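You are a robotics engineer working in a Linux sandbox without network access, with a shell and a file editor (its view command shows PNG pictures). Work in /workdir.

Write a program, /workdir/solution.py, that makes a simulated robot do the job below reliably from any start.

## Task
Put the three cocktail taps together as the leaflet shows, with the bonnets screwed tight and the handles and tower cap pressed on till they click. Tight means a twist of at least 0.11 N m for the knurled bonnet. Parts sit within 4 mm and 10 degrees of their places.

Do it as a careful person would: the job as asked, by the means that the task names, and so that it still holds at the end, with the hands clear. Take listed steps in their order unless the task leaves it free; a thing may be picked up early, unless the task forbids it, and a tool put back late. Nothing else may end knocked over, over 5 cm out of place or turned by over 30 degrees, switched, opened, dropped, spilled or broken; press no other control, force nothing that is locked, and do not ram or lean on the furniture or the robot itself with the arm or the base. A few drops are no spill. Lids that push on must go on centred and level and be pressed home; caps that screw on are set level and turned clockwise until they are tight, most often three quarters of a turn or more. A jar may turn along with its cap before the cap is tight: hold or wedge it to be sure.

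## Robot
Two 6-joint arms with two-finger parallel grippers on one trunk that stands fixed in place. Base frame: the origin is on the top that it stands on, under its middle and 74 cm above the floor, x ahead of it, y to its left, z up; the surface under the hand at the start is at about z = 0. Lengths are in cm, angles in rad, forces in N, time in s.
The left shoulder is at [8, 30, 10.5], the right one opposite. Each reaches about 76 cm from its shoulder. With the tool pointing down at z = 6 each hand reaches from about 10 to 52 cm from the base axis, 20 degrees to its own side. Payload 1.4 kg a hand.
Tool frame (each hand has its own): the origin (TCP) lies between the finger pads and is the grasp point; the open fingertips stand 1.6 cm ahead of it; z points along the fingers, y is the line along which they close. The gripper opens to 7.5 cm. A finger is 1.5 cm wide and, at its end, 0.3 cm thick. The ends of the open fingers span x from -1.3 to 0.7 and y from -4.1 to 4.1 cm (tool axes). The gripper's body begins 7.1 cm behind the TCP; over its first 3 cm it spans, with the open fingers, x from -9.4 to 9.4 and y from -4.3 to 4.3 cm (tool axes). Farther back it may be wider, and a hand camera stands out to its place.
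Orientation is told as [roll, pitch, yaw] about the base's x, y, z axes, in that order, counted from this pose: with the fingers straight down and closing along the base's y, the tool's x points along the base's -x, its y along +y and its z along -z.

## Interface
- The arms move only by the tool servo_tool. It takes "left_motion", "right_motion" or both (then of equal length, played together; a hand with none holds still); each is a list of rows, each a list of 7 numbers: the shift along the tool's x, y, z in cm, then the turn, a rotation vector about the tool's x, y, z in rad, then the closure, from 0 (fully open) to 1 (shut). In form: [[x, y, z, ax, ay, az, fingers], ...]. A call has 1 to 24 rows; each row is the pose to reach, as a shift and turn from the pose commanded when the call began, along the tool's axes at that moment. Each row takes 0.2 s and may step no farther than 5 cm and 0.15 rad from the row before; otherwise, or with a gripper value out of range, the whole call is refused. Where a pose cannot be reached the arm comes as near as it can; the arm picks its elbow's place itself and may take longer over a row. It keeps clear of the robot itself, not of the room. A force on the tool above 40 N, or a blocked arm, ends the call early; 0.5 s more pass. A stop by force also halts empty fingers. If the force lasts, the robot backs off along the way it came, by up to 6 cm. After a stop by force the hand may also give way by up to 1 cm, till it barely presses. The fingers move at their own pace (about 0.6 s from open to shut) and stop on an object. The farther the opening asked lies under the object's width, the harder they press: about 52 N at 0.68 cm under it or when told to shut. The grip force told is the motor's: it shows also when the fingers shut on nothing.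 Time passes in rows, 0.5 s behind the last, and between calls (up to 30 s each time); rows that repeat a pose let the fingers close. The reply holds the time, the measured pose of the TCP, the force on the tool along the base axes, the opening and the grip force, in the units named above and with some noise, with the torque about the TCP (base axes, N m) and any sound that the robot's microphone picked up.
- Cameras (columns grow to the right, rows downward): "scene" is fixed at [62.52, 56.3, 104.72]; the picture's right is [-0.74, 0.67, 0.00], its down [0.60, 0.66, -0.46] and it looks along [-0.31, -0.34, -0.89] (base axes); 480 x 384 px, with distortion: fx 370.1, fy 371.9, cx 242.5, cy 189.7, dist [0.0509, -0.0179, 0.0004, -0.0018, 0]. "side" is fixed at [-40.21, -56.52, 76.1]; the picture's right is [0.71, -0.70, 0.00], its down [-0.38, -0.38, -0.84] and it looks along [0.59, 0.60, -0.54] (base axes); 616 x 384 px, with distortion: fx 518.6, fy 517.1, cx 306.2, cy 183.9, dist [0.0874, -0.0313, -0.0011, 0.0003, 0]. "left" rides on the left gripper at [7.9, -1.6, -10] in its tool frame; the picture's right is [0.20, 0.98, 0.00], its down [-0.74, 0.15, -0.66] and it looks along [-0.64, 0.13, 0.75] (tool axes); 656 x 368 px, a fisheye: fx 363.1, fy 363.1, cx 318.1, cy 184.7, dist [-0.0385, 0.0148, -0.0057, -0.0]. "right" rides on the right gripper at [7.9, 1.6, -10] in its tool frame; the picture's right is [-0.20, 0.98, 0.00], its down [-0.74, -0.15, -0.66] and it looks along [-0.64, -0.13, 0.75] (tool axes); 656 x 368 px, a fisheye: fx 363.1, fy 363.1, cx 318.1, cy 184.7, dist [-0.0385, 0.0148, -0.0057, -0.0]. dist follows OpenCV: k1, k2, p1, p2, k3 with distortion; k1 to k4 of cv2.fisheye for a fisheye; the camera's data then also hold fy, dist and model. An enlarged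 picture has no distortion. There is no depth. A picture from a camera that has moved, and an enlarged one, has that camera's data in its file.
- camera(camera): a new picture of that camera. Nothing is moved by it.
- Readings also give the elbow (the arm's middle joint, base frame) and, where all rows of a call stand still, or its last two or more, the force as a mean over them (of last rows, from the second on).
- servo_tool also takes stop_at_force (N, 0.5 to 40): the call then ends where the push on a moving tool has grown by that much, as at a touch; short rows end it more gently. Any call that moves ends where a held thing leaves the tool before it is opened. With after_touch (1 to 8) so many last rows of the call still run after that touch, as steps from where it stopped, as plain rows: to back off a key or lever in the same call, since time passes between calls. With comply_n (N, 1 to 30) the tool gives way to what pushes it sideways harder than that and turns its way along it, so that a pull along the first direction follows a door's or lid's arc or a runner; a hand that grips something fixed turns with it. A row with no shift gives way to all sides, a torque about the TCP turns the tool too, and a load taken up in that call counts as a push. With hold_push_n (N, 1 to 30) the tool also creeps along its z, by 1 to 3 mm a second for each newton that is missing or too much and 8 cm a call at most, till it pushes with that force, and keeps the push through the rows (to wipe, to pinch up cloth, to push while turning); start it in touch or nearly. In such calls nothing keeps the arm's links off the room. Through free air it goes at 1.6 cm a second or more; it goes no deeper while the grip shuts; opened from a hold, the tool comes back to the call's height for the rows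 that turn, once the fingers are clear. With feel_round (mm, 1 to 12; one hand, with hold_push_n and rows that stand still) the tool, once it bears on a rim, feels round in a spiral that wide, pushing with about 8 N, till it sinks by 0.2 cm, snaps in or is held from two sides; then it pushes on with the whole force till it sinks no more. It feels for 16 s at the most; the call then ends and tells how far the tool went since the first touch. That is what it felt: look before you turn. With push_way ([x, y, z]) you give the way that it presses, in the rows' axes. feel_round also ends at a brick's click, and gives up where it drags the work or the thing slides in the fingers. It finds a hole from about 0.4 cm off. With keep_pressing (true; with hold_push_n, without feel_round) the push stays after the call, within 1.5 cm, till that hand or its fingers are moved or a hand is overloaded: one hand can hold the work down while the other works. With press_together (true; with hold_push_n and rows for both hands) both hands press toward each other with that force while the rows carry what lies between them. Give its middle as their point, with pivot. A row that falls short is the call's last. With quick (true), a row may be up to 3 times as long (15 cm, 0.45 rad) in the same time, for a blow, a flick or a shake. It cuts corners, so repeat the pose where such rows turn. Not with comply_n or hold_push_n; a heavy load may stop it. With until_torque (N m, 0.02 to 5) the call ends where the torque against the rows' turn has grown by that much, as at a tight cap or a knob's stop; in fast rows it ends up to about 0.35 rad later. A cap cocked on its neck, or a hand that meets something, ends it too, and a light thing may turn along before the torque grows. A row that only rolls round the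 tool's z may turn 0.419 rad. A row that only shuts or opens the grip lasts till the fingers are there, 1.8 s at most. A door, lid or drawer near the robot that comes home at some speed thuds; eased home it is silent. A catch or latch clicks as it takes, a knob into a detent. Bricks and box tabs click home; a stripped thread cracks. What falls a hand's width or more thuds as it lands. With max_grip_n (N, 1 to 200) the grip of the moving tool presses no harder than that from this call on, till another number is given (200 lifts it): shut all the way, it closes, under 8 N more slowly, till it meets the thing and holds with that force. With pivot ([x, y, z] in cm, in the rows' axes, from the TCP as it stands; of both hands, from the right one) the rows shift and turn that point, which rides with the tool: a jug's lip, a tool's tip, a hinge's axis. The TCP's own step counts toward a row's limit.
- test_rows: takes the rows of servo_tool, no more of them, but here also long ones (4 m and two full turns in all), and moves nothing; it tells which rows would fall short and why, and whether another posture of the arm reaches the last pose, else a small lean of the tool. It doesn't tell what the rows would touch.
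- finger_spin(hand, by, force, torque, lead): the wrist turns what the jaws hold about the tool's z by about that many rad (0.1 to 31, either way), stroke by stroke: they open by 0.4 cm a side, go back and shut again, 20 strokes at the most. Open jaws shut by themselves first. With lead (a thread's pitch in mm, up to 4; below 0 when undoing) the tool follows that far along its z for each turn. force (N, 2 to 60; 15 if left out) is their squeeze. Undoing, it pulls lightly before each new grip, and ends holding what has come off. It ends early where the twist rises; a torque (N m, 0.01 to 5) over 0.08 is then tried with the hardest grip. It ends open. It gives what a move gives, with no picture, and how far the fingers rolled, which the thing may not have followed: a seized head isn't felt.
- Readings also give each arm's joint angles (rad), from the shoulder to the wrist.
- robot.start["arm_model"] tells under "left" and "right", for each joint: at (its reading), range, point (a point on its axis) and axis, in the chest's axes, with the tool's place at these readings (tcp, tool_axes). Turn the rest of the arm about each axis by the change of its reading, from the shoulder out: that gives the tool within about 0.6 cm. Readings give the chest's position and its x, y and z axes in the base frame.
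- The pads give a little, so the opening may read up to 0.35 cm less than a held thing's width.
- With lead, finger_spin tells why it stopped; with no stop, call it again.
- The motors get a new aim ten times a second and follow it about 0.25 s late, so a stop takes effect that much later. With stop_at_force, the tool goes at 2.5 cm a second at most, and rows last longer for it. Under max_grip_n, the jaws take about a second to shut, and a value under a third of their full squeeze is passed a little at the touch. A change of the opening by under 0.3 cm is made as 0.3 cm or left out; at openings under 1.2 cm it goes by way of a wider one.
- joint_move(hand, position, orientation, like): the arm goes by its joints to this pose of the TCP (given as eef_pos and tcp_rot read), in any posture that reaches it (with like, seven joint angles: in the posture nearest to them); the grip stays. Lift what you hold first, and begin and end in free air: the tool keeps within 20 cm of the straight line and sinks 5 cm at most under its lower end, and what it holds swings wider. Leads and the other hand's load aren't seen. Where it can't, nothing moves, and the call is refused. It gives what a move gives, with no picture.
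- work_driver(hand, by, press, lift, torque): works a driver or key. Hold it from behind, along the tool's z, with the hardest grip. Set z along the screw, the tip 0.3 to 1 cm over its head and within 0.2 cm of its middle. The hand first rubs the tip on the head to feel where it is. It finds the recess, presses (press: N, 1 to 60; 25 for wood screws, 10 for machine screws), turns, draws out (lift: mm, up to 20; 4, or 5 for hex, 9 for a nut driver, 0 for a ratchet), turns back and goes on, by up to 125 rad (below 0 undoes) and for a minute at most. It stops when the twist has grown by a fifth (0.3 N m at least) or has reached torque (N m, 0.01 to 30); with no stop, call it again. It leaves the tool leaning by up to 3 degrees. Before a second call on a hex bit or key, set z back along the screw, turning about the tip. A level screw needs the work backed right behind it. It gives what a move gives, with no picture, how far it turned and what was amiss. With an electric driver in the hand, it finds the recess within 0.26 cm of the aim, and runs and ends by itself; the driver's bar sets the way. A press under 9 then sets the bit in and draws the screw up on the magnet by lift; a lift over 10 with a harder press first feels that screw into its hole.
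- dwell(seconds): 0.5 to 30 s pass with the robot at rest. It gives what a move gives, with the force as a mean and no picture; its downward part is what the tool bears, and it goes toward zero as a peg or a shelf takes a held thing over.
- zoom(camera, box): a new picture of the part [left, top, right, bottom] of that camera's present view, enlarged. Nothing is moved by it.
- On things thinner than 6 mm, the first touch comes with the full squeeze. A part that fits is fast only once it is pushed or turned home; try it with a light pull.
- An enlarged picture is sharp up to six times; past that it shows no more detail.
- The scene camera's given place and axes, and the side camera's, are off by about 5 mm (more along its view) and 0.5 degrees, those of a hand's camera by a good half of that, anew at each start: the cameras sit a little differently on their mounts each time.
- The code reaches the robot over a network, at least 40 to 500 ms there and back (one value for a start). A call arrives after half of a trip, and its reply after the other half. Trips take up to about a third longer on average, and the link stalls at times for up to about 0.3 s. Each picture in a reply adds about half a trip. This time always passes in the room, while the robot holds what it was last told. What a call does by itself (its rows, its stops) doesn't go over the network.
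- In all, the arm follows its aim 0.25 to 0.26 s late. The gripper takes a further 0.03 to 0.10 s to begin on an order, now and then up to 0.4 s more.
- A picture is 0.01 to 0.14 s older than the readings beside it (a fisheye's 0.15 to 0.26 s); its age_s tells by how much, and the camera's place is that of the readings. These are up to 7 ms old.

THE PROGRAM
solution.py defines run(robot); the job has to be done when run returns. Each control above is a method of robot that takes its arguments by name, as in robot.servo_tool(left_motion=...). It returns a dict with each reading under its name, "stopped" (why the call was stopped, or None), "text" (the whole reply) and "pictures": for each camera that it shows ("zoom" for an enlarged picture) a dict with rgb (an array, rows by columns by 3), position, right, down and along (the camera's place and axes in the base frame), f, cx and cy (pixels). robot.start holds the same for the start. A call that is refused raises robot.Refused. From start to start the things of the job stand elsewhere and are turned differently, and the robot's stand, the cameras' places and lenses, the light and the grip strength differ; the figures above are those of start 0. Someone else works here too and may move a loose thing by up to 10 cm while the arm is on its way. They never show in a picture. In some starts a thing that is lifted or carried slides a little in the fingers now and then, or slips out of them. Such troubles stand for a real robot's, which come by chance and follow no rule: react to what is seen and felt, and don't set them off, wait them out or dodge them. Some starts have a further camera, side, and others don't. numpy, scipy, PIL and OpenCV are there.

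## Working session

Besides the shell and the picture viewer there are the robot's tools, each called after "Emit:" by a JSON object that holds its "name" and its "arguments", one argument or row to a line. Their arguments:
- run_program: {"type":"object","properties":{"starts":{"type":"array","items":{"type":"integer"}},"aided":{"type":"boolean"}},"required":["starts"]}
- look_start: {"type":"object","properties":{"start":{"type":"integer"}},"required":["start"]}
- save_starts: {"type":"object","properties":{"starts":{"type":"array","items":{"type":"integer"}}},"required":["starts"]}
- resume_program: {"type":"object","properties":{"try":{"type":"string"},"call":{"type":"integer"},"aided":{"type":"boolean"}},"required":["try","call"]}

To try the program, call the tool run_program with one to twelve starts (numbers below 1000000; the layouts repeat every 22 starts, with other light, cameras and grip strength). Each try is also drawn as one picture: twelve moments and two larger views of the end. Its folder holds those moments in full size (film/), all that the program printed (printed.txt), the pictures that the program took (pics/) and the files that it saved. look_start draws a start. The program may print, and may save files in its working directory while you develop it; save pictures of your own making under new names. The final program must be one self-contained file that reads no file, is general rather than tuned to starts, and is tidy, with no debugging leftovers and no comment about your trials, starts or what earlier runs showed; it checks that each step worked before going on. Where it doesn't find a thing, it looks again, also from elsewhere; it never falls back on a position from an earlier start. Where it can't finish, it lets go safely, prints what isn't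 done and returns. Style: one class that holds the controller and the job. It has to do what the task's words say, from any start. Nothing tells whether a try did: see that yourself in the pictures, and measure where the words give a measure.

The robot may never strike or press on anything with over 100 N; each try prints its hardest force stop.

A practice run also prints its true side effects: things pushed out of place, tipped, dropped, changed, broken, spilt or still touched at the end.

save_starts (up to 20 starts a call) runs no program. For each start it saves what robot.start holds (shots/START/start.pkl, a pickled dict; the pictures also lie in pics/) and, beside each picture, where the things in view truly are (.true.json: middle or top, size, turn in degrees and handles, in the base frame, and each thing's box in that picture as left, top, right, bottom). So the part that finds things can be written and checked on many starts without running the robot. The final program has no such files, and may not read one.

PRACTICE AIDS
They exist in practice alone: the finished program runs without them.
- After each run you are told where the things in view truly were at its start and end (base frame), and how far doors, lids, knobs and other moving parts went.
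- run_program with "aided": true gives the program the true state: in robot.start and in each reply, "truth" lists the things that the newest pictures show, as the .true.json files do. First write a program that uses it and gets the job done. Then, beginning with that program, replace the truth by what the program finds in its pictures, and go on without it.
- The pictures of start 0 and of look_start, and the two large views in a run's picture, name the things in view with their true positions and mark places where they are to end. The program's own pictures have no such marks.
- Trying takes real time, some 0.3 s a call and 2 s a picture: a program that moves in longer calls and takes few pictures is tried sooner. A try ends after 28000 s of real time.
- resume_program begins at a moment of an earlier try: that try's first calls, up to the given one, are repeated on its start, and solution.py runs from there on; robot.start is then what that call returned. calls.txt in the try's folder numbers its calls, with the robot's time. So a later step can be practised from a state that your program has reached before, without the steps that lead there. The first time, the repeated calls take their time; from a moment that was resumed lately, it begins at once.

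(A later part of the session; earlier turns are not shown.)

```bash
cd /workdir && cat src/e_more.py src/g_job.py
```

```text
    # ------------------------------------------------------------ finding the loose things

    def solids(self, but=()):
        return [S for thing in self.things if not thing.lost and not any(thing is b for b in but)
                for S in moved(self.pose_of(thing), SHAPES[thing.kind].solids)]

    def occupied(self, points, things):
        """Which points lie within the outline of a thing or of the robot's stand, seen from above."""
        return np.any([distance(points * [1, 1, 0] + 0.1 * Z, self.room) < 0]
                      + [covers(thing, points) for thing in things if not thing.lost], 0)

    def floors(self, points, thing):
        """How high a missing thing would lie at each of the points; NaN where it cannot be, or be told from another."""
        heights = np.where(self.occupied(points, []) | (norm((points - self.stand[:3, 3])[:, :2], axis=1) < 10), np.nan, 0)
        for other in self.things:
            if not other.lost and other.pose[2, 3] < 10 and RANK.get(other.kind, 0) <= RANK.get(thing.kind, 99):
                top = other.pose[2, 3] + TOPS.get(other.kind, np.nan) if thing.fell else np.nan
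                heights = np.maximum(heights, np.where(covers(other, points), top, 0))
        return np.zeros(len(points)) if thing.fell and thing.kind in FLAT else heights.round(1)

    def inspect(self, camera, thing, reach, aim=None, known=False):
        """Looks closely at a thing. Gives its pose, if it shows within reach of where it should be."""
        lo, hi = BOUNDS[thing.kind]
        middle = shift(*apply(thing.pose, (lo + hi) / 2))
        view = self.look(camera, middle[:3, 3] if aim is None else aim, norm(hi - lo) / 2 + reach, [thing])
        yaws = (0,) if is_round(thing.kind, thing.pose) else (0, -4, 4)
        poses = [middle @ turn(2, a * DEG) @ inv(middle) @ thing.pose for a in yaws]
        lean = 0.04 if thing.fell else 0.01
        if thing.fell and thing.kind in FLAT and not known:
            poses += [propped(thing.kind, pose, out, rise / abs(out @ (hi - lo)))
                      for pose in poses for out in (X, -X, Y, -Y) for rise in (1, 2, 3)]
        seen = track(SHAPES[thing.kind], poses, view, reach, [1, 1, 0.3, lean, lean, 0.1 if len(yaws) > 1 else 1e-4],
                     inv(thing.pose) @ middle, True, 180 if thing.pose[2, 2] < 0.7 and not known else 12 * thing.fell)
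        match, paint, share = PROOF[thing.kind]
        seen.sure = seen.match > match - 0.05 and seen.share > 0.2 if known \
            else seen.match > match and seen.paint >= paint and seen.share > share
        seen.view = view
        return seen

    def scan(self, view, thing, count):
        """The likeliest poses in a view of a missing thing."""
        kind, spots, found = thing.kind, SPOTS.reshape(-1, 3), []
        size = np.ptp(BOUNDS[kind], axis=0)[:2].max()
        step = np.clip(size / 16, 0.3, 1.5)
        half = step * round(min(20, 0.2 * view.pose[2, 3] / step))
        floors = self.floors(spots, thing)
        floors[~shows(view, spots + np.outer(np.nan_to_num(floors) + 1, Z))] = np.nan
        for floor, rest in product(np.unique(floors[floors > -1]), RESTS[kind] if thing.fell else [np.eye(4)]):
            mask = np.pad((floors == floor).reshape(SPOTS.shape[:2]), 1)
            yaws = range(-32, 33, 8) if kind == "leaflet" else (0,) if is_round(kind, rest) \
                else range(0, 171 if kind in FLAT else 353, 8)
            poses = [shift(*tile + floor * Z) @ turn(2, a * DEG) @ rest for a in yaws
                     for tile in np.unique(np.round(spots[floors == floor] / (2 * half)), axis=0) * 2 * half]

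            def allowed(places):
                return mask[tuple(np.clip((places[:, :2] - TABLE[0]) / 2 + 1.5, 0, np.add(SPOTS.shape[:2], 1))
                                  .astype(int).T)]

            found += search(SHAPES[kind], poses, [altered(view, screens=[])], square(half, step), step, count,
                            max(2, size / 4), allowed)
        found.sort(key=lambda place: -place[0])
        return [M for score, M, _ in found[:count] if score > (0.2 if thing.fell else LIKELY[kind])]

    def outlooks(self, cameras, near, radius, count):
        """Views of the table about a point, each of where earlier ones showed least."""
        spots = SPOTS[::2, ::2].reshape(-1, 3) + Z
        spots = spots[~self.occupied(spots, self.things)]
        need = np.exp(-np.square(norm(spots[:, :2] - near[:2], axis=1) / radius))
        around = np.exp(-np.square(cdist(spots, spots) / 12))
        for n in range(count):
            middle = spots[(around @ need).argmax()]
            for camera in cameras(middle):
                view = self.look(camera, middle, min(radius, 22))
                need[shows(view, spots)] *= 0.3
                yield view
            need[norm(spots - middle, axis=1) < 9] *= 0.5

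    def overhead(self, point):
        """Brings the camera of a free hand high over a point. Gives its arm, if one gets there."""
        options = []
        for arm in self.arms:
            if arm.held is None:
                q, eyes = self.viewpoints(arm, point, 26, 45, alone=True)
                options += [(eye[2] / norm(eye - point) - norm((p - self.joints(arm)) * LEVERS) / 400, arm, p)
                            for p, eye in zip(q, eyes[:, :3, 3]) if not hidden(point[None], eye, self.solids())[0]]
        if not options:
            return []
        _, arm, q = max(options, key=lambda option: option[0])
        self.go_and_look(arm, q)
        return [arm]

    def go_and_look(self, arm, q):
        self.use(arm)
        arm.drift = np.eye(4)
        self.travel(arm, q)
        self.open_to(arm, 7.5)

    def missing(self, kinds):
        return [thing for thing in self.things if thing.lost and thing.kind in kinds]

    def search_views(self, views, kinds=LIKELY):
        """Goes through views till no thing of these kinds is missing."""
        while self.missing(kinds) and (view := next(views, None)):
            for kind in kinds:
                wanted = self.missing([kind])
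                for M in self.scan(view, wanted[-1], len(wanted) + 2) if wanted else ():
                    if wanted and self.floors(M[None, :3, 3], wanted[-1])[0] > -1:
                        seen = self.inspect(view.camera, altered(wanted[-1], pose=M),
                                            5 if kind in FLAT or kind not in PARTS else 1)
                        if seen.sure and (not wanted[-1].fell or self.confirm(wanted[-1], seen)):
                            self.note(wanted.pop(), seen)
                        elif seen.sure:
                            break

    def confirm(self, thing, seen):
        """Whether a fallen thing shows at the same place from elsewhere, and is not the rim of the tray's seat."""
        off = inv(STEPS[0][0][1]) @ seen.pose
        if thing.kind == "tray" and norm(off[:2, 3]) < 2.5 and abs(off[0, 0]) > 0.99:
            return False
        found = altered(thing, pose=seen.pose)
        again = self.inspect(self.face(found, seen.view.pose[:3, 3]), found, 0.8)
        near = norm((again.pose - seen.pose) @ np.r_[BOUNDS[thing.kind].mean(0), 1]) < (2 if thing.kind in FLAT else 1.2)
        seen.pose = again.pose
        return again.sure and near

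    def note(self, thing, seen):
        thing.pose, thing.lost = seen.pose if thing.fell else levelled(seen.pose, 0), False
        thing.tumbled |= thing.fell
        for other in self.things:
            if RANK.get(other.kind, 0) > RANK.get(thing.kind, 99) and not (other.lost or other.done or thing.fell):
                other.lost = covers(thing, other.pose[None, :3, 3])[0]
        if thing.kind == "stocked rack":
            thing.kind = "rack"
            holders = [shift(0, y, 1.4) for y in RACK_ROW]
            colours = max(permutations(BADGES), key=lambda order: sum(
                painted(SHAPES[colour], seen.pose @ at, seen.view)[0] for colour, at in zip(order, holders)))
            for colour, at in zip(colours, holders):
                self.things += [thing_at(kind, thing.pose @ at @ shift(x, 0, z))
                                for kind, x, z in ((colour, 0, 0), ("handle", 5.2, 0), ("lever", -5.2, -0.9))]

    def survey(self):
        """Finds all things, and meanwhile learns where the hands truly are."""
        self.things += [thing_at(kind, None) for kind in (*LIKELY, "bush", "bush", "bonnet", "bonnet")]
        middle = np.array([-10.0, 0, 0])
        self.search_views((self.look(camera, middle, 99) for camera in self.cameras), list(LIKELY)[:4])
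        self.search_views(self.outlooks(lambda point: self.cameras, middle, 40, 5))
        self.unseen = [block((-99, -99, 0), (99, 99, 10)), block((9, -99, 0), (99, 99, 28))][:1 + len(self.missing(["leaflet"]))]
        for arm in self.arms:
            self.gauge_camera(arm)
            self.gauge_arm(arm)
        self.search_views(self.outlooks(self.overhead, middle, 40, 24))
        self.unseen = self.unseen[1:] if self.missing(["leaflet"]) else []

    def find_again(self, thing):
        """Looks for a thing that is not where it was: there again, near there, then all over the table."""
        near = np.array([-10.0, 0, 0]) if thing.pose is None else thing.pose[:3, 3] * [1, 1, 0]
        self.unseen.append(block((-99, -99, 0), (99, 99, 9)))
        if thing.pose is not None and not thing.fell:
            seen = self.inspect(self.face(thing), thing, 1, None, True)
            if seen.sure:
                thing.pose, thing.lost = seen.pose, False
        for cameras, radius, count in ((self.overhead, 14, 4), (lambda point: self.cameras, 14, 2),
                                       (self.overhead, 40, 14), (lambda point: self.cameras, 40, 5)):
            thing.fell |= thing.kind not in LIKELY and thing.lost
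            self.search_views(self.outlooks(cameras, near, radius, count), [thing.kind])
        self.unseen.pop()
        if thing.lost:
            thing.fell = thing.kind in PARTS
            raise Setback("the %s was not found" % thing.kind)

    # ------------------------------------------------------------ the job

    def next_move(self, kind, goal):
        """The best move toward a goal of the piece in work, or else of any loose thing of a kind."""
        things = [self.piece] if self.piece else [thing for thing in self.things if thing.kind == kind and not thing.done]
        return max((self.plan(thing, goal) for thing in things if not thing.lost), key=lambda move: move.value,
                   default=Record(value=-99))

    def best_order(self, step):
        """The order of a step's parts in which they are least in each other's way."""
        options = []
        for order in permutations(step):
            before, values = [dict(vars(thing)) for thing in self.things], []
            for kind, goal in order:
                move = self.next_move(kind, goal)
                values.append(move.value)
                if move.value > -9:
                    move.thing.pose, move.thing.done = goal, True
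            for thing, state in zip(self.things, before):
                vars(thing).update(state)
            options.append((min(values) + 0.2 * sum(values), order))
            if min(values) > 2:
                break
        return max(options, key=lambda option: option[0])[1]

    def bring(self, kind, goal):
        """Carries a thing of a kind to its goal, by way of stations where it has to be taken anew."""
        for _ in range(6):
            if self.piece and self.piece.placed:
                return
            if self.piece and self.piece.lost:
                self.find_again(self.piece)
            if not any(arm.held for arm in self.arms):
                move = self.next_move(kind, goal)
                if move.value < -9:
                    self.unbar()
                    raise Setback("no arm can carry the %s to its place" % kind)
                self.piece, self.piece.move = move.thing, move
                self.fetch(move.arm, move.thing, move.hold)
            self.sounds, move = [], self.piece.move
            self.put(move.arm, move.place)
            self.piece.placed = move.final
        raise Setback("the %s does not get to its place" % kind)

    def check_seat(self, thing, goal):
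        """Makes sure that a small thing sits in its place."""
        for arm in [arm for arm in self.arms if norm((self.tool(arm) - goal)[:3, 3]) < 15] + [None]:
            arm = arm or self.face(thing)
            self.sight_place(arm, goal[:3, 3] + Z * PARTS[thing.kind].depth)
            if self.sight_on_tower(arm, thing):
                break
        else:
            thing.lost, thing.fell, thing.placed = True, True, False
            raise Setback("the %s does not show in its place" % thing.kind)
        if thing.pose[2, 3] > goal[2, 3] + 0.7 or thing.pose[2, 2] < np.cos(12 * DEG):
            thing.placed = False
            raise Setback("the %s has not sunk into its place" % thing.kind)
        thing.pose = goal

    def fasten(self, thing, goal):
        part = PARTS[thing.kind]
        if part.aside:
            self.push_home(thing, goal)
        else:
            self.check_seat(thing, goal)
            if thing.kind == "bonnet":
                self.screw(thing, goal)
            if part.click and not self.clicked():
                self.press_home(thing)
            thing.pose = shift(z=-THREAD * (thing.kind == "bonnet")) @ goal
        thing.done = True

    def free_hands(self, loaded_too):
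        for arm in self.arms:
            if arm.held is None and arm.squeeze is not None:
                self.open_to(arm, min(max(arm.width, self.reply[arm.name + "_width"] + 1), 7.5))
                self.withdraw(arm)
            elif arm.held and loaded_too:
                self.set_aside(arm)

    def mount(self, kind, goal):
        """Brings a thing of a kind to its goal and makes it fast there."""
        if kind == "grate":
            goal = levelled(next(thing.pose for thing in self.things if thing.kind == "tray"), goal[2, 3])
        self.unbar()

        def attempt(n):
            self.free_hands(n % 3 == 2)
            for thing in self.missing(["stocked rack", kind]):
                if thing.lost:
                    self.find_again(thing)
            self.bring(kind, goal)
            self.fasten(self.piece, goal)

        if not self.persist(attempt, 12):
            raise Setback("the %s could not be mounted" % kind)
        self.piece = None
        self.todo = [(k, place) for k, place in self.todo if k != kind or norm((place - goal)[:3, 3]) > 2]

    def unbar(self):
        for arm in self.arms:
            arm.barred = []

    def persist(self, attempt, times):
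        """Makes numbered attempts till one gets through. Gives whether one did."""
        for n in range(times):
            unseen = list(self.unseen)
            try:
                attempt(n)
                return True
            except TROUBLES as trouble:
                self.unseen = unseen
                self.report(trouble)
        return False

    def report(self, trouble):
        print("Setback:", trouble)

    def get_ready(self, attempt):
        for arm in self.arms:
            q, goal = self.joints(arm), self.parking(arm)
            self.swing(arm, [q, np.r_[q[0], goal[1:]], goal])
        self.find_tower()
        self.survey()

    def assemble(self, attempt):
        for step in STEPS:
            for kind, goal in self.best_order(step):
                self.mount(kind, goal)

    def stand_back(self, attempt):
        """Sets down what a hand still holds, at last just where it is, and takes both hands clear."""
        for arm in self.arms:
            if arm.held and attempt > 1:
                self.slide(arm, shift(z=-self.pose_of(arm.held)[2, 3]) @ self.tool(arm), stop_at_force=10)
                self.release(arm, self.pose_of(arm.held))
        self.free_hands(True)
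        self.use(None)

    def work(self):
        if self.persist(self.get_ready, 3):
            self.persist(self.assemble, 1)
        self.persist(self.stand_back, 4)
        if self.todo:
            print("Not done:", ", ".join(kind + " badge" * (kind in BADGES) for kind, _ in self.todo))
        else:
            print("All parts are mounted.")


def run(robot):
    TapAssembly(robot).work()
```

```bash
cd /workdir && sed -n 1,215p src/f_work.py
```

```text
    # ------------------------------------------------------------ planning

    def freedom(self, arm, poses, width, but, lifts):
        """Rates tool poses by the room about the arm, there and with the hand raised and drawn back."""
        q = self.joints_for(arm, np.array([shift(z=up) @ poses @ shift(z=-back) for up, back in lifts]))
        rating = np.full(len(poses), -9.0)
        ok = ((q > LIMITS[0] + 0.03) & (q < LIMITS[1] - 0.03)).all((0, 2)) & ~near_any(q, arm.barred).any(0)
        if ok.any():
            gap = self.clearance(arm, q[:, ok].reshape(-1, 6), width, but=but, finesse=12, alone=True)
            strain = np.square(2 * (q[0, ok] - LIMITS.mean(0)) / (LIMITS[1] - LIMITS[0])) @ [0.2, 0.2, 0.2, 0, 0.5, 0.4]
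            gap = gap.reshape(len(lifts), -1).min(0)
            rating[ok] = np.where(gap > 0.3, 1 + np.minimum(gap, 2.5) - 0.5 * strain, gap - 0.3)
        return rating

    def grips(self, arm, thing, at, holds, setting=False):
        """For each hold, the rating and the pose of the best way to apply it to a thing at a pose."""
        part = PARTS[thing.kind]
        ats = at[None] if thing.kind in FLAT else alike(thing.kind, at)
        aside = setting and part.aside and at[2, 3] > 0.3
        poses = np.array([ats @ shift(*(part.aside * hold.out + part.depth * Z) * bool(aside)) @ hold.pose
                          for hold in holds])
        openings, ratings = np.array([hold.opening for hold in holds]), np.zeros(poses.shape[:2])
        for opening in np.unique(openings):
            same = openings == opening
            ratings[same] = self.freedom(arm, np.vstack(poses[same]), opening, [thing],
                                         [(0, 0), (part.lift, 0), (2, 3)]).reshape(-1, len(ats))
        return ratings.max(1), poses[np.arange(len(holds)), ratings.argmax(1)]

    def clear_spots(self, thing, rests):
        """Free places on the table where a thing can be laid in any of these ways."""
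        others = [other for other in self.things if other is not thing]
        spots = apply(self.stand, [(x, y, 0) for x in (22, 32, 42) for y in range(-48, 49, 12)]) * [1, 1, 0]
        places = [shift(*spot) @ turn(2, a * DEG) @ rest for spot in spots for rest in rests
                  for a in ((0,) if is_round(thing.kind, rest) else range(0, 360, 90))]
        return [place for place in places if (place[:2, 3] > TABLE[0] + 4).all() and not self.occupied(
            np.vstack([apply(place, HULLS[thing.kind]) + 3 * way for way in (X, -X, Y, -Y, 0 * X)]), others).any()]

    def stations(self, thing):
        """Free places where a thing can be set down to be taken anew."""
        rests = RESTS[thing.kind][:2 if thing.pose[2, 2] < 0.7 else 1]
        if thing.kind in ("cap", "bonnet") and thing.pose[2, 2] < -0.7:
            rests = [shift(z=0.6) @ toppled(SHAPES[thing.kind], 98 * DEG)]
        if thing.kind not in BADGES:
            return self.clear_spots(thing, rests)
        return self.clear_spots(thing, rests[1:]) + [
            place @ turn(2, a * DEG) for _, place in STEPS[3] for a in (0, 180)
            if all(other.lost or norm(other.pose[:3, 3] - place[:3, 3]) > 2 for other in self.things)]

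    def plan(self, thing, goal):
        """The arm, the hold and the place for a thing's next move: its goal, or else a station on the way."""
        holds = PARTS[thing.kind].holds + (PARTS[thing.kind].rescue if thing.pose[2, 2] < 0.7 else [])
        places = [goal, goal @ turn(2, np.pi)] if thing.kind in FLAT or thing.kind in BADGES and thing.tumbled else [goal]
        goals = len(places)

        def rate(at, setting=False):
            return np.array([self.grips(arm, thing, at, holds, setting)[0] for arm in self.arms])

        def worth(take, put):
            least = np.minimum(take, put)
            return np.where(least > 0, least + 0.1 * np.maximum(take, put) - [hold.cost for hold in holds], -99)

        take, tables = rate(thing.pose), np.array([rate(place, True) for place in places])
        if worth(take, tables).max() < 1.2 and min(take.max(), tables.max()) > 0:
            places += self.stations(thing)
            tables = np.array([*tables, *map(rate, places[goals:])])
        onward = np.where(np.arange(len(places)) < goals, 99.0, -99.0)
        links = np.array([worth(table, tables).max((1, 2)) for table in tables])
        for _ in range(3):
            onward = np.maximum(onward, np.minimum(links, onward).max(1) - 1.2)
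        values = np.minimum(worth(take, tables) - 1.2 * (onward < 99)[:, None, None], onward[:, None, None])
        values += 0.01 * worth(take, tables) - np.array(
            [0.4 * abs(heading(inv(thing.pose) @ place)) * (thing.kind in FLAT) for place in places])[:, None, None]
        n, i, j = np.unravel_index(values.argmax(), values.shape)
        return Record(value=values.max(), thing=thing, arm=self.arms[i], hold=holds[j], place=places[n], final=n < goals)

    # ------------------------------------------------------------ taking things

    def on_tower(self, thing):
        return not thing.lost and (thing.kind == "tower" or thing.placed or thing.pose[2, 3] > 10)

    def reach_for(self, arm, thing, pose, opening):
        """Brings the open hand near a pose at a thing and looks at it. Gives the pose as it then should be."""
        hold = inv(thing.pose) @ pose
        self.use(arm)
        self.open_to(arm, opening)
        arm.drift = np.eye(4)
        self.travel(arm, self.joints_for(arm, shift(z=2) @ pose @ shift(z=-3)))
        if self.on_tower(thing):
            self.sight_place(arm, pose[:3, 3])
            found = thing.placed or self.sight_on_tower(arm, thing)
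        else:
            seen = self.inspect(arm, thing, 1.5, pose[:3, 3] if PARTS[thing.kind].aside else None, True)
            found, thing.pose = seen.sure, seen.pose if seen.sure else thing.pose
        if not found:
            thing.lost, thing.fell, thing.placed = True, thing.fell or self.on_tower(thing), False
            raise Setback("the %s is not where it was" % thing.kind)
        return thing.pose @ hold

    def fetch(self, arm, thing, hold):
        part = PARTS[thing.kind]
        pose = self.grips(arm, thing, thing.pose, [hold])[1][0]
        thing.pose = pose @ inv(hold.pose)
        pose = self.reach_for(arm, thing, pose, hold.opening)
        thing.lost = True
        arm.barred.append(self.joints_for(arm, pose))       # till this grip has proved good
        self.approach(arm, pose, (1.8, 0.6, 0), 0.08)
        thing.grip, thing.hold = inv(self.tool(arm)) @ thing.pose, hold
        self.grasp(arm, hold.width, part.squeeze)
        arm.held, thing.lost, thing.placed = thing, False, False
        if self.slide(arm, shift(z=part.lift) @ self.tool(arm), step=0.5, stop_at_force=22):
            arm.held, thing.lost, thing.fell = None, True, True
            raise Setback("the %s did not come up" % thing.kind)
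        arm.barred.pop()

    def approach(self, arm, pose, heights, tolerance):
        """Comes down on a pose in stages, each of which takes out what the joints' friction left over."""
        for height in heights:
            if self.slide(arm, shift(z=height) @ pose, step=0.5, stop_at_force=14):
                height = self.tool(arm)[2, 3] - pose[2, 3] + 0.2
                if height > heights[-1] + 0.9 and arm.held is None:
                    arm.barred.append(self.joints_for(arm, shift(z=heights[-1]) @ pose))
                    self.withdraw(arm)
                    raise Setback("something is in the %s hand's way" % arm.name)
                self.slide(arm, shift(z=height) @ pose)
                break
        pose = shift(z=height) @ pose
        for _ in range(3):
            off = (self.tool(arm) - pose)[:3, 3]
            if norm(off * [1, 1, 0.4]) < tolerance or norm(off) > 0.5:
                return
            self.slide(arm, shift(z=np.clip(off[2], -0.1, 0.1)) @ pose)

    def grasp(self, arm, width, squeeze):
        arm.squeeze = 0.0
        self.play(arm, [arm.read] * 3, max_grip_n=squeeze)
        if not self.holds_width(arm, width):
            raise Setback("the fingers closed on %.1f cm, not on %.1f cm" % (self.reply[arm.name + "_width"], width))

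    def holds_width(self, arm, width):
        return -min(0.45, width / 2) < self.reply[arm.name + "_width"] - width < 0.25

    # ------------------------------------------------------------ placing things

    def measure_grip(self, arm):
        """Finds from a picture how a small thing lies in the hand, where it may have slid down."""
        thing = arm.held
        lo, hi = BOUNDS[thing.kind]
        for _ in range(2):
            pose = self.pose_of(thing)
            view = self.look(arm, apply(pose, (lo + hi) / 2), norm(hi - lo) / 2 + 0.3, [thing])
            seen = track(SHAPES[thing.kind], [shift(z=-sunk) @ pose for sunk in np.arange(0, hi[2] / 3, 0.5)], view, 0.4,
                         [0.2, 0.1, 0.2, 0.03, 0.04, 0.02], inv(thing.grip) @ shift(z=1))
            if seen.match < 0.4:
                raise Setback("the %s does not show in the hand" % thing.kind)
            thing.grip = inv(self.tool(arm)) @ seen.pose
            if norm((seen.pose - pose)[:3, 3]) < 0.4:
                return

    def sight_place(self, arm, point, but=None):
        """Takes out the arm's error near a point of the tower, from how its camera shows the tower there."""
        marks = self.things[:1] + [thing for thing in self.things[1:] if self.on_tower(thing) and thing is not but
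                                   and thing is not arm.held and (thing.done if point[2] > 10 else thing.kind in FLAT)]
        view = self.look(arm, point, 10 if point[2] > 10 else 20, marks)
        seen = track(joined(*[(thing.pose, SHAPES[thing.kind]) for thing in marks]), [np.eye(4)], view, 0.8,
                     [0.3] * 3 + [0.012] * 3, shift(*point))
        if seen.match > 0.55:
            arm.drift = inv(seen.pose) @ arm.drift
        elif point[2] > 10:
            raise Setback("the tower does not show as it should")

    def sight_on_tower(self, arm, thing):
        """Finds just how a small thing sits on the tower. Gives whether it is about where it should be."""
        lo, hi = BOUNDS[thing.kind]
        middle = shift(*(lo + hi) / 2)
        view = self.look(arm, (thing.pose @ middle)[:3, 3], norm(hi - lo) / 2 + 2.5, [thing])
        seen = track(SHAPES[thing.kind], [shift(z=z) @ thing.pose for z in (0, -0.4, 0.4, 1)], view, 0.3,
                     [0.12, 0.12, 0.5, 0.04, 0.04, 0.01], middle, level=True, roll=0)
        if seen.match < PROOF[thing.kind][0] - 0.1:
            return False
        thing.pose = seen.pose
        return True

    def face(self, thing, before=None):
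        """Brings the camera of a free hand to where it shows most of a thing, away from where a camera was before.
        Gives its arm."""
        points = apply(thing.pose, HULLS[thing.kind])
        points, solids, options = points[::1 + len(points) // 40], self.solids([thing]), []
        for arm in self.arms:
            own = moved(inv(arm.eye), fingers(7.5).solids)
            for q, eye in zip(*self.viewpoints(arm, points.mean(0), 20, 32, alone=True)):
                view = Record(pose=eye, f=363, middle=np.array([340, 170]), size=(680, 340), screens=solids + moved(eye, own))
                steep = min((eye[2, 3] - points[:, 2].mean()) / norm(eye[:3, 3] - points.mean(0)), 0.8)
                anew = 0 if before is None else min(norm(aimed(points.mean(0), before)[:3, 2]
                                                         - aimed(points.mean(0), eye[:3, 3])[:3, 2]), 0.5)
                options.append((shows(view, points).mean() + 0.7 * steep + anew + self.random.uniform(0, 0.05)
                                - norm((q - self.joints(arm)) * LEVERS) / 500, arm, q))
        if not options:
            raise Setback("no hand's camera gets to face the %s" % thing.kind)
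        _, arm, q = max(options, key=lambda option: option[0])
        self.go_and_look(arm, q)
        return arm

    def sight_long(self, thing, goal):
        """Finds how the tray or the grate lies: in its place, on the rim of that, or with one side on the rim."""
        arm, half, rim = self.face(thing), BOUNDS[thing.kind][1] - 0.5, PARTS[thing.kind].depth
        flat = levelled(thing.pose, goal[2, 3])
        poses = [flat] + [shift(z=rim) @ flat @ turn(2, a * DEG) for a in range(-12, 13, 3)]
        for out, a in product((X, -X, Y, -Y), (-3, 0, 3)):
            span = 2 * abs(out @ half) - max((flat[:3, 3] - goal[:3, 3]) @ flat[:3, :3] @ out, 0)
            poses.append(propped(thing.kind, flat @ turn(2, a * DEG), out, rim / span))
        self.sight_place(arm, goal[:3, 3], thing)
        seen = track(SHAPES[thing.kind], poses, self.look(arm, flat[:3, 3] + Z, 16, [thing]), 1.5,
                     [0.5, 0.5, 0.2, 0.015, 0.03, 0.04], shift(z=1.5), level=True)
        if seen.match < 0.6:
```

```bash
cd /workdir && sed -n 216,440p src/f_work.py
```

```text
            thing.lost, thing.fell, thing.placed = True, True, False
            raise Setback("the %s does not show where it was put" % thing.kind)
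        thing.pose = seen.pose

    def put(self, arm, place):
        """Carries the held thing to a place, sets it there and lets go."""
        thing = arm.held
        part = PARTS[thing.kind]
        place = self.grips(arm, thing, place, [thing.hold], True)[1][0] @ inv(thing.hold.pose)
        pose = place @ inv(thing.grip)
        self.use(arm)
        self.travel(arm, self.joints_for(arm, shift(z=part.lift) @ pose))
        if place[2, 3] > 10:
            self.insert(arm, place)
        else:
            if not part.aside:
                self.measure_grip(arm)
            elif place[2, 3] > 0.3:
                self.sight_place(arm, pose[:3, 3])
            pose = place @ inv(thing.grip)
            self.approach(arm, pose, (1.5, 0.5, 0.25), 0.08)
            self.slide(arm, shift(z=-0.25) @ pose, step=0.25, stop_at_force=8)
        self.release(arm, place)

    def set_aside(self, arm):
        """Stands the held thing on a free spot of the table."""
        thing = arm.held
        hold = altered(thing.hold, pose=inv(thing.grip))
        pose = max((self.grips(arm, thing, place, [hold]) for place in self.clear_spots(thing, RESTS[thing.kind][:2])),
                   key=lambda option: option[0][0])[1][0]
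        self.use(arm)
        self.travel(arm, self.joints_for(arm, shift(z=3) @ pose))
        self.slide(arm, shift(z=-0.3) @ pose, step=0.3, stop_at_force=10)
        self.release(arm, pose @ thing.grip)
        thing.lost = thing.fell = True

    def insert(self, arm, place):
        """Lowers the held thing into or onto its place. If it stays on a rim, it is tried a little nearer and farther."""
        thing = arm.held
        depth = PARTS[thing.kind].depth
        for farther in (0, 0.15, -0.15, 0.3, -0.3):
            self.measure_grip(arm)
            self.slide(arm, shift(z=depth + 0.8) @ place @ inv(thing.grip), step=0.4)
            self.sight_place(arm, place[:3, 3] + Z * depth)
            pose = place @ inv(thing.grip)
            pose = shift(*farther * pose[:2, 2] / norm(pose[:2, 2])) @ pose
            self.approach(arm, pose, (depth + 0.5, depth + 0.25), 0.06)
            self.lower(arm, pose)
            self.measure_grip(arm)
            off = (self.pose_of(thing) - place)[:3, 3]
            if norm(off[:2]) < 0.6 and off[2] < 0.55:
                return
            self.slide(arm, shift(*(self.tool(arm) - pose)[:2, 3], depth + 0.8) @ pose, step=0.4)
        arm.barred.append(self.joints_for(arm, pose))
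        raise Setback("the %s does not go in" % thing.kind)

    def lower(self, arm, pose):
        """Lowers the held thing till it bears. Where that is too early, it feels round for the hole."""
        self.slide(arm, shift(z=-0.3) @ pose, step=0.25, stop_at_force=10)
        height = self.tool(arm)[2, 3] - pose[2, 3]
        if height > 0.45:
            k = np.linspace(0, 1, 23)
            spiral = 0.4 * np.minimum(k / 0.6, (1 - k) / 0.3).clip(0, 1) * np.exp(6j * np.pi * k)
            self.follow(arm, np.array([shift(p.real, p.imag, height - 0.5) @ pose for p in spiral]))
            self.slide(arm, shift(z=-0.3) @ pose, step=0.25, stop_at_force=10)

    def press_home(self, thing):
        """Presses on a thing's top with the shut fingers, harder and harder, till it clicks.
        The soft joints are aimed beyond their places by just so much that the push is straight down."""
        prod = self.prod(thing, Z * (BOUNDS[thing.kind][1, 2] - 0.5), -Z, 0, 75 if thing.kind == "handle" else 20)
        if prod.value < -9:
            raise Setback("no finger gets at the %s to press it" % thing.kind)
        arm = prod.arm
        pose = self.reach_for(arm, thing, prod.begin, 0)
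        self.approach(arm, pose, (0, -0.4), 0.1)
        aim = slack = self.joints(arm)
        give = (chain(aim)[6][2, 3] - chain(aim + 0.01 * np.eye(6))[6][:, 2, 3]) / STIFFNESS
        for force in range(0, 32, 4):
            height = self.tool(arm)[2, 3] - pose[2, 3]
            if self.clicked() or height < -1.3 - 0.1 * force:
                break
            last, aim = aim, aim + 4 * give + self.joints_for(arm, shift(z=height) @ pose) - self.joints(arm)
            if self.shift_aim(arm, last, aim):
                slack = aim
                break
        self.shift_aim(arm, aim, slack)
        self.withdraw(arm)
        if not self.clicked():
            raise Setback("the %s did not click" % thing.kind)

    def shift_aim(self, arm, old, new):
        """Moves the posture that the arm aims for, wherever it stands itself."""
        return self.play(arm, [*arm.read @ inv(chain(old)[6]) @ chain(spaced([old, new], 0.8))[6]])

    def clicked(self):
        return any("snap" in sound or "click" in sound for sound in self.sounds)

    def release(self, arm, pose):
        thing, arm.held = arm.held, None
        thing.pose = pose
        thing.lost = thing.fell = pose[2, 2] < 0.7
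        self.open_to(arm, thing.hold.opening)
        self.withdraw(arm)

    def withdraw(self, arm):
        self.slide(arm, shift(z=2) @ self.tool(arm) @ shift(z=-3))

    # ------------------------------------------------------------ pushing the tray and the grate home

    def push_home(self, thing, goal):
        """Prods the tray or the grate till it sinks into its place. Where it lies beside that, it is lined up first."""
        part = PARTS[thing.kind]
        half = BOUNDS[thing.kind][1] - 0.5
        for _ in range(10):
            self.sight_long(thing, goal)
            goal = max(alike(thing.kind, goal), key=lambda M: M[:3, 0] @ thing.pose[:3, 0])
            error = untwist(inv(levelled(thing.pose, 0)) @ levelled(goal, 0))[[0, 1, 5]] * [1, 1, GYRATION]
            height, slopes = thing.pose[2, 3] - goal[2, 3], thing.pose[2, :2] * half[:2]
            if height + np.abs(slopes).sum() < 0.4 and norm(error[:2]) < 0.28:
                return
            lateral = error * (np.abs(error) < max(np.abs(error[:2]).max(), 1.5))
            if height - np.abs(slopes).sum() > 0.3 and norm(lateral) > 0.12:
                error = lateral
            error[:2] -= 0.3 * np.clip(2 * slopes / part.depth, -1, 1)
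            self.nudge(thing, error)
        raise Setback("the %s does not settle in its place" % thing.kind)

    def nudge(self, thing, error):
        """Pushes a flat thing at that of its faces which takes out most of an error (x, y, turn * GYRATION)."""
        faces = PARTS[thing.kind].faces
        effects = np.array([np.r_[way[:2], np.cross(spot, way)[2] / GYRATION] for spot, way in faces])
        gains = effects @ error / norm(effects, axis=1)
        best = Record(value=-99)
        for i in np.argsort(-gains):
            worth = 12 * gains[i] / gains.max()
            if gains[i] > 0.4 * gains.max() and worth + 3 > best.value:
                prod = self.prod(thing, *faces[i], effects[i] @ error)
                prod.value, prod.effect = prod.value + worth, effects[i] * gains[i] / norm(effects[i])
                best = max(best, prod, key=lambda prod: prod.value)
        if best.value < 0:
            raise Setback("no finger gets at the %s to push it" % thing.kind)
        arm = best.arm
        self.approach(arm, self.reach_for(arm, thing, best.begin, 0), (2.0, 0), 0.15)
        for _ in range(2):
            if self.slide(arm, best.end, step=0.3, stop_at_force=8):
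                break
        self.slide(arm, shift(*-0.3 * best.way) @ self.tool(arm))
        self.withdraw(arm)
        thing.pose = thing.pose @ shift(*best.effect[:2]) @ turn(2, best.effect[2] / GYRATION)

    def prod(self, thing, spot, way, far, best=15):
        """The best arm and tool poses, with about the best tilt, for the shut fingers to push a spot on a thing so far."""
        spot, way = apply(thing.pose, spot), levelled(thing.pose, 0)[:3, :3] @ way
        tilt, yaw, roll = np.mgrid[-20:90:10, 0:360:15, -30:31:15].reshape(3, -1)
        begin = pointing(tilt, yaw) @ turn(0, roll * DEG)
        skin = FINGERTIPS @ np.swapaxes(begin[:, :3, :3], 1, 2)
        lowest = skin[..., 2].min(1)
        ahead = np.where(skin[..., 2] < lowest[:, None] + 1.05, skin @ way, -9)
        first = ahead > ahead.max(1, keepdims=True) - 0.03
        touch = (skin * first[..., None]).sum(1) / first.sum(1)[:, None]
        begin[:, :3, 3] = spot - 0.6 * way - np.c_[touch[:, :2], lowest]
        end = shift(*(0.6 + far) * way) @ begin
        free = np.array([np.minimum(self.freedom(arm, begin, 0, [], [(0, 0), (2.5, 0), (2, 3)]),
                                    self.freedom(arm, end, 0, [thing], [(0, 0), (2, 3)])) for arm in self.arms])
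        value = np.where(free > 0, free - (touch[:, 2] - lowest) - (np.abs(tilt - best) + np.abs(roll)) / 60, -99)
        i, j = np.unravel_index(value.argmax(), value.shape)
        return Record(value=value.max(), arm=self.arms[i], begin=begin[j], end=end[j], way=way)

    # ------------------------------------------------------------ screwing

    def choose_stroke(self, thing):
        """The arm, the hold and the tool poses, a step apart, of a long clockwise stroke on a thing."""
        options = []
        for arm, hold in product(self.arms, PARTS[thing.kind].holds):
            poses = shift(*thing.pose[:3, 3]) @ turn(2, -np.arange(-24, 48) * STROKE_STEP) @ hold.pose
            free = self.freedom(arm, poses, hold.opening, [thing], [(0, 0), (-THREAD, 0), (2, 3)]) > 1.6
            ends = np.flatnonzero(np.diff(np.r_[False, free, False])).reshape(-1, 2)
            options += [(min(b - a, 21) - 4 * hold.cost + (b - a) / 10, arm, hold, poses[a:b])
                        for a, b in ends if b - a > 4]
        if not options:
            raise Setback("no arm can turn the %s" % thing.kind)
        _, arm, hold, poses = max(options, key=lambda option: option[0])
        spare = max(len(poses) - 21, 0) // 2
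        return arm, hold, poses[spare:spare + 21]

    def follow(self, arm, poses, **options):
        """Moves the tool through poses in the world, once the fingers are where they should be."""
        return self.play(arm, [arm.read, *chain(self.joints_for(arm, poses))[6]], **options)

    def stroke(self, arm, poses, axis):
        """Turns the gripped bonnet through these tool poses. Gives how many it got through, and whether it is tight."""
        stop = self.follow(arm, poses[[*range(1, len(poses)), -1]], hold_push_n=3, until_torque=0.15,
                           push_way=[*map(float, -self.tool(arm)[2, :3])])
        steps = norm(untwist(inv(poses) @ self.tool(arm))[:, 3:], axis=1).argmin()
        if "torque" not in str(stop) or steps > len(poses) - 3:
            return steps, False
        self.follow(arm, axis @ turn(2, -np.array([3, 6, 9, 12, 12]) * DEG) @ inv(axis) @ self.tool(arm))
        return steps, True

    def screw(self, thing, goal):
        """Turns a bonnet down till two strokes running find it tight. The light grip slips before the thread can strip."""
        arm, hold, poses = self.choose_stroke(thing)
        self.reach_for(arm, thing, poses[0], hold.opening)
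        self.approach(arm, poses[0], (1.5, 0), 0.1)
        turned = firm = 0
        while firm < 2 and turned < 5 * 360 * DEG:
            self.grasp(arm, hold.width, 25)
            steps, tight = self.stroke(arm, poses, shift(*goal[:3, 3]))
            firm = tight * (1 + firm * (steps < 3))
            turned += STROKE_STEP * max(steps, 2)
            poses = shift(z=-THREAD * steps * STROKE_STEP / (3.3 * 360 * DEG)) @ poses
            arm.width, arm.squeeze = hold.opening, None
            self.follow(arm, poses[[*range(steps - 1, -1, -1), 0, 0]])
            self.approach(arm, poses[0], (0,), 0.15)
        self.withdraw(arm)
        thing.pose = shift(z=-THREAD) @ goal
        self.sight_place(arm, goal[:3, 3])
        if firm < 2 or not self.sight_on_tower(arm, thing) or thing.pose[2, 3] > goal[2, 3] - THREAD / 2:
            raise Setback("the bonnet did not go down tight")
```

```bash
cd /workdir && cat lg.sh && cat devrun.py | head -120 && grep -n -i "setback\|STEP" runs/036_start67/log.txt | cut -c1-170 | head -60
```

```text
#!/bin/bash
# lg.sh RUNDIRPATTERN [from-call] [to-call]
for d in runs/$1*; do echo "=== $d"; grep -v "INSPECT.*\(scene\|side\)\|scan \|learn " $d/log.txt | awk -v a=${2:-0} -v b=${3:-99999} '{ if (match($0,/^\[[0-9]+ /)) n=substr($0,2,RLENGTH-2)+0; if (n>=a && n<=b) print }' | sed 's/  */ /g; s/\[ /[/g' | cut -c1-${W:-200}; done

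import pickle,time,traceback
np.set_printoptions(suppress=True,precision=2,linewidth=200)
class Proxy:
    def __init__(s,r): s.r=r; s.start=r.start; s.Refused=r.Refused; s.log=[]; s.n=0
    def __getattr__(s,name):
        def f(**kw):
            r=getattr(s.r,name)(**kw); s.n+=1
            s.log.append((s.n,name,kw,{k:v for k,v in r.items() if k!='pictures'})); return r
        return f
_fit=fit; FITS=[]
def fit(s,M,views,*a,**k):
    r=_fit(s,M,views,*a,**k)
    FITS.append(dict(n=getattr(views[0],'n',None),s=s,M0=M,M=r.pose,match=r.match,count=r.count,C=views[0].pose.copy(),screens=views[0].screens,who=sys._getframe(1).f_code.co_name)); return r
_track=track
def track(s,poses,view,*a,**k):
    n=len(FITS); r=_track(s,poses,view,*a,**k); del FITS[n:]; who=sys._getframe(1).f_code.co_name
    FITS.append(dict(n=getattr(view,'n',None),s=s,M0=poses[0],M=r.pose,match=r.match,count=r.count,C=view.pose.copy(),screens=view.screens,who=who))
    M0=poses[0]@a[2]; M=r.pose@a[2]
    if DEV and who!='inspect': DEV[0].say(who,'match',r.match,r.count,'moved mm',((M[:3,3]-M0[:3,3])*10).round(1),'deg',(untwist(M@inv(M0))[3:]/DEG).round(1))
    return r
import sys
DEV=[]; STATE=None
class Dev(TapAssembly):
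    def __init__(s,robot):
        s.px=Proxy(robot); s.out=open('log.txt','w'); s.snaps=[]; s.t0=time.time()
        if STATE:
            import glob
            f=glob.glob('/workdir/runs/%s*/state_%d.pkl'%STATE)[0]
            vars(s).update(pickle.load(open(f,'rb'))); s.robot=s.px; s.px.n=STATE[1]; s.call('dwell',seconds=.5)
        else: super().__init__(s.px)
    def truth(s,name):
        T=[t for t in next(e[3]['truth'] for e in s.px.log[::-1] if e[3].get('truth')) if name in t['name']]
        return [(s.stand@shift(*t['centre'][:2],t['foot_top_z'][0])@turn(2,(t['yaw']+90)*DEG),t) for t in T]
    def call(s,name,**kw):
        r=super().call(name,**kw)
        if name!='zoom':
            r['text']=r['text'].replace('the force on the tool changed by as much as was asked','FORCE').replace("; the commanded pose now lies on the row's line, as far along as the tool got",'')
            x=[l for l in r['text'].split('\n') if not l.startswith(('left_','right_','chest','t:','head','stops so')) and 'joints allow' not in l]
            if x: s.say('   >',{k:v for k,v in kw.items() if 'motion' not in k and k!='push_way'},x)
        return r
    def off(s,arm,pose,tag=''):
        T=s.tool(arm); s.say(tag,'off mm',((T[:3,3]-pose[:3,3])*10).round(1),'deg',(untwist(T@inv(pose))[3:]/DEG).round(1),'F',s.reply[arm.name+'_wrist_force'],'T',s.reply[arm.name+'_ft_torque'],'w',s.reply[arm.name+'_width'],s.reply[arm.name+'_gripper_force'])
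    def approach(s,arm,pose,heights,tolerance):
        super().approach(arm,pose,heights,tolerance)
        if len(heights)>1: s.off(arm,shift(z=heights[-1])@pose,'approach')
    def say(s,*a):
        print(f"[{s.px.n} {s.reply['t']:.0f}s]",*[np.round(x,2) if isinstance(x,(float,np.floating)) else x for x in a],file=s.out); s.out.flush()
    def snap(s,arm,point,half):
        v=super().snap(arm,point,half); v.n=s.px.n
        s.snaps.append(dict(n=v.n,hand=arm.name,joints=v.joints,eye=arm.eye,flaws=arm.flaws,stand=s.stand,held=arm.held and (arm.held.kind,arm.held.grip))); return v
    def zoom(s,*a):
        v=super().zoom(*a); v.n=s.px.n; return v
    def inspect(s,camera,thing,*a):
        r=super().inspect(camera,thing,*a); s.say('INSPECT',thing.kind,camera.name,'sure' if r.sure else 'no','match',r.match,'paint',r.paint,'share',r.share,'n',r.count,'at',r.pose[:3,3],heading(r.pose)/DEG,'tilt',np.arccos(r.pose[2,2])/DEG); return r
    def tr(s,thing):
        T=next((e[3]['truth'] for e in s.px.log[::-1] if e[3].get('truth')),[]); p=apply(inv(s.stand)@s.pose_of(thing),BOUNDS[thing.kind].mean(0))
        T=[t for t in T if NAMES[next(k for k in NAMES if k in t['name'])]==thing.kind]
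        if T: t=min(T,key=lambda t:norm(t['centre']-p)); return 'true',t['centre'],t['foot_top_z'],t['yaw'],t['tilt']
        return ('?',)
    def fetch(s,arm,thing,hold):
        s.say('fetch',thing.kind,arm.name,'tilt',np.arccos(-hold.pose[2,2])/DEG,'w',hold.width,hold.out); super().fetch(arm,thing,hold); s.off(arm,s.tool(arm),'lifted')
    def release(s,arm,pose):
        t=arm.held; s.off(arm,pose@inv(t.grip),'release'); s.say('   ',*s.tr(t)); super().release(arm,pose)
    def press_home(s,thing):
        s.pressing=thing
        try: super().press_home(thing)
        finally: s.pressing=None; s.say('pressed',*s.tr(thing))
    def slide(s,arm,goal,*a,**k):
        r=super().slide(arm,goal,*a,**k)
        if k.get('stop_at_force',99)<=10 and arm.held: s.off(arm,goal,'  low'); s.say('       ',*s.tr(arm.held))
        return r
    def shift_aim(s,arm,old,new):
        r=super().shift_aim(arm,old,new); s.say('   push',s.tool(arm)[:3,3],s.tool(arm)[:3,2],s.reply[arm.name+'_wrist_force'],*s.tr(s.pressing)); return r
    def sight_place(s,arm,*a):
        super().sight_place(arm,*a)
        if arm.held and arm.held.kind not in FLAT: s.say('CROSS',arm.held.kind,arm.name,'hand',apply(inv(s.stand)@s.pose_of(arm.held),BOUNDS[arm.held.kind].mean(0)),'z',s.tool(arm)[:2,2],*s.tr(arm.held))
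    def stroke(s,arm,poses,axis):
        r=super().stroke(arm,poses,axis); s.say('   stroke',len(poses),r,s.reply[arm.name+'_ft_torque'],*s.tr(Record(kind='bonnet',pose=shift(*s.tool(arm)[:3,3])))); return r
    def reach_for(s,arm,thing,pose,opening):
        if opening==0: s.say('  prod',arm.name,apply(pose,1.5*Z),'z',pose[:3,2])
        return super().reach_for(arm,thing,pose,opening)
    def route(s,arm,a,b):
        t=time.time(); p=super().route(arm,a,b); L=norm(np.diff(p,axis=0)*LEVERS,axis=1).sum(); D=norm((b-a)*LEVERS)
        if arm.held:
            P=s.frames(arm,spaced(p,3))[6]@arm.held.grip; s.say('carry',arm.held.kind,round(D),round(L),'top',P[:,2,3].max(),'tilt',np.arccos(P[:,2,2].min())/DEG,'cpu',round(time.time()-t,1))
        elif L>D+50 or time.time()-t>8: s.say('detour',arm.name,round(D),round(L),len(p),round(time.time()-t,1))
        return p
    def nudge(s,thing,goal):
        a=thing.pose.copy(); s.say('nudge',goal); super().nudge(thing,goal); s.say('nudged',(thing.pose-a)[:3,3],heading(inv(a)@thing.pose)/DEG)
    def sight_long(s,thing,goal):
        super().sight_long(thing,goal); s.say('SEEN',thing.kind,thing.pose[:3,3],'up',thing.pose[:2,2]/DEG,'yaw',heading(thing.pose)/DEG,*s.tr(thing))
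    def sight_on_tower(s,arm,thing):
        r=super().sight_on_tower(arm,thing); s.say('SEEN',thing.kind,r,thing.pose[:3,3],(untwist(thing.pose)[3:]/DEG).round(1),'tilt',np.arccos(thing.pose[2,2])/DEG,*s.tr(thing)); return r
    def scan(s,view,thing,count):
        r=super().scan(view,thing,count); s.say('SCAN' if thing.fell else 'scan',view.n,view.camera.name,thing.kind,len(r)); return r
    def report(s,e):
        if type(e) is not RuntimeError: s.say(traceback.format_exc())
        s.say('SETBACK',e,*(s.tr(s.piece) if s.piece else ())); print(s.px.n,e); s.checkpoint('setback')
    def learn(s,arm,view,seen,truly,doubt):
        super().learn(arm,view,seen,truly,doubt); s.say('learn',arm.name,seen.match,untwist(inv(truly)@seen.pose)*np.r_[1,1,1,[1/DEG]*3])
    def dump(s):
        arms=[{k:v for k,v in vars(a).items() if k!='lens'} for a in s.arms]
        pickle.dump(dict(log=s.px.log,fits=FITS,snaps=s.snaps,arms=arms,stand=s.stand,things=s.things),open('log.pkl','wb'))
    def checkpoint(s,tag):
        st={k:v for k,v in vars(s).items() if k not in('robot','px','out','snaps','t0','reply')}
        pickle.dump(st,open(f'state_{s.px.n}.pkl','wb')); s.say('checkpoint',tag,round(time.time()-s.t0))
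def run(robot):
    d=Dev(robot); DEV.append(d)
    try: experiment(d)
    except Exception: d.say(traceback.format_exc()); print(traceback.format_exc()[-600:])
    d.dump(); print('calls',d.px.n,'real',round(time.time()-d.t0))
NAMES={'drip tray':'tray','drip grate':'grate','negroni':'red','spritz':'orange','mojito':'green','lever':'lever','bush':'bush','bonnet':'bonnet','handle':'handle','cap':'cap'}
def tower_truth(d,zmin=15):
    T=next(e[3]['truth'] for e in d.px.log[::-1] if e[3].get('truth'))
    d.say('TRUTH',[(t['name'].split()[-1],t['centre'],t['foot_top_z'],t['yaw'],t['tilt']) for t in T if t['centre'][2]>zmin])
def pick_of(d,kind,i=0): return [t for t in d.things if t.kind==kind and t.pose[2,3]<10][i]
def carry(d,thing,goal):
    arm,hold=d.choose_grip(thing,goal); d.say(thing.kind,arm.name,np.arccos(-hold[2,2])/DEG)
    d.fetch(arm,thing,hold); d.off(arm,d.tool(arm),'lifted'); d.checkpoint('held')
94:[82 191s] STEP tray [-12.1   0.    0.6]
126:[137 358s] STEP grate [-12.1   0.    1. ]
159:[191 489s] STEP cap [ 0.  0. 19.]
164:[201 514s] SETBACK the cap slipped out of the fingers true [49.1, 19.4, 1.5] [0.0, 2.9] -131.0 0
165:[201 514s] checkpoint setback 590
198:[240 594s] STEP red [-4.79  7.8  18.6 ]
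247:[306 709s] SETBACK the red does not go in true [34.5, 18.3, 23.9] [20.6, 27.2] -91.0 2
248:[306 709s] checkpoint setback 842
274:[330 742s] STEP orange [-4.79  0.   18.6 ]
311:[379 830s] STEP green [-4.79 -7.8  18.6 ]
330:[398 868s] STEP lever [-10.03   7.8   17.8 ]
349:[422 921s] STEP bush [-10.03   7.8   19.4 ]
371:[448 976s] STEP bonnet [-10.03   7.8   19.1 ]
374:[451 989s] SETBACK the bonnet is not where it was true [19.7, -34.9, 1.1] [0.0, 2.2] -71.0 0
375:[451 989s] checkpoint setback 1173
432:[560 1246s] STEP handle [-10.03   7.8   20.9 ]
461:[599 1327s] STEP lever [-10.03   0.    17.8 ]
480:[619 1368s] STEP lever [-10.03  -7.8   17.8 ]
499:[641 1412s] STEP bush [-10.03   0.    19.4 ]
518:[662 1456s] STEP bush [-10.03  -7.8   19.4 ]
521:[667 1476s] SETBACK the bush is not where it was true [25.6, -16.0, 0.5] [0.0, 1.0] -88.0 0
522:[667 1476s] checkpoint setback 1688
532:[687 1530s] SETBACK the bush slipped out of the fingers true [25.7, -4.4, 0.9] [-0.4, 2.1] -134.0 90
533:[687 1530s] checkpoint setback 1732
594:[776 1745s] SETBACK the fingers closed on 0.0 cm, not on 1.9 cm true [25.8, -4.0, 0.9] [-0.4, 2.1] -135.0 90
595:[776 1745s] checkpoint setback 1974
624:[815 1826s] STEP bonnet [-10.03  -7.8   19.1 ]
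627:[819 1849s] SETBACK the bonnet is not where it was true [16.0, -5.1, 1.1] [0.0, 2.2] -55.0 0
628:[819 1849s] checkpoint setback 2084
720:[976 2159s] STEP bonnet [-10.03   0.    19.1 ]
723:[980 2176s] SETBACK the bonnet is not where it was true [29.3, 2.7, 19.7] [18.6, 20.8] -75.0 0
724:[980 2176s] checkpoint setback 2380
810:[1156 2546s] STEP handle [-10.03   0.    20.9 ]
840:[1193 2619s] STEP handle [-10.03  -7.8   20.9 ]
845:[1202 2638s] SETBACK a pose is out of the right arm's reach true [43.2, -17.3, 9.3] [5.2, 13.4] -88.0 0
846:[1202 2638s] checkpoint setback 2808
847:[1202 2638s] SETBACK a pose is out of the right arm's reach true [43.2, -17.3, 9.3] [5.2, 13.4] -88.0 0
848:[1202 2638s] checkpoint setback 2808
```

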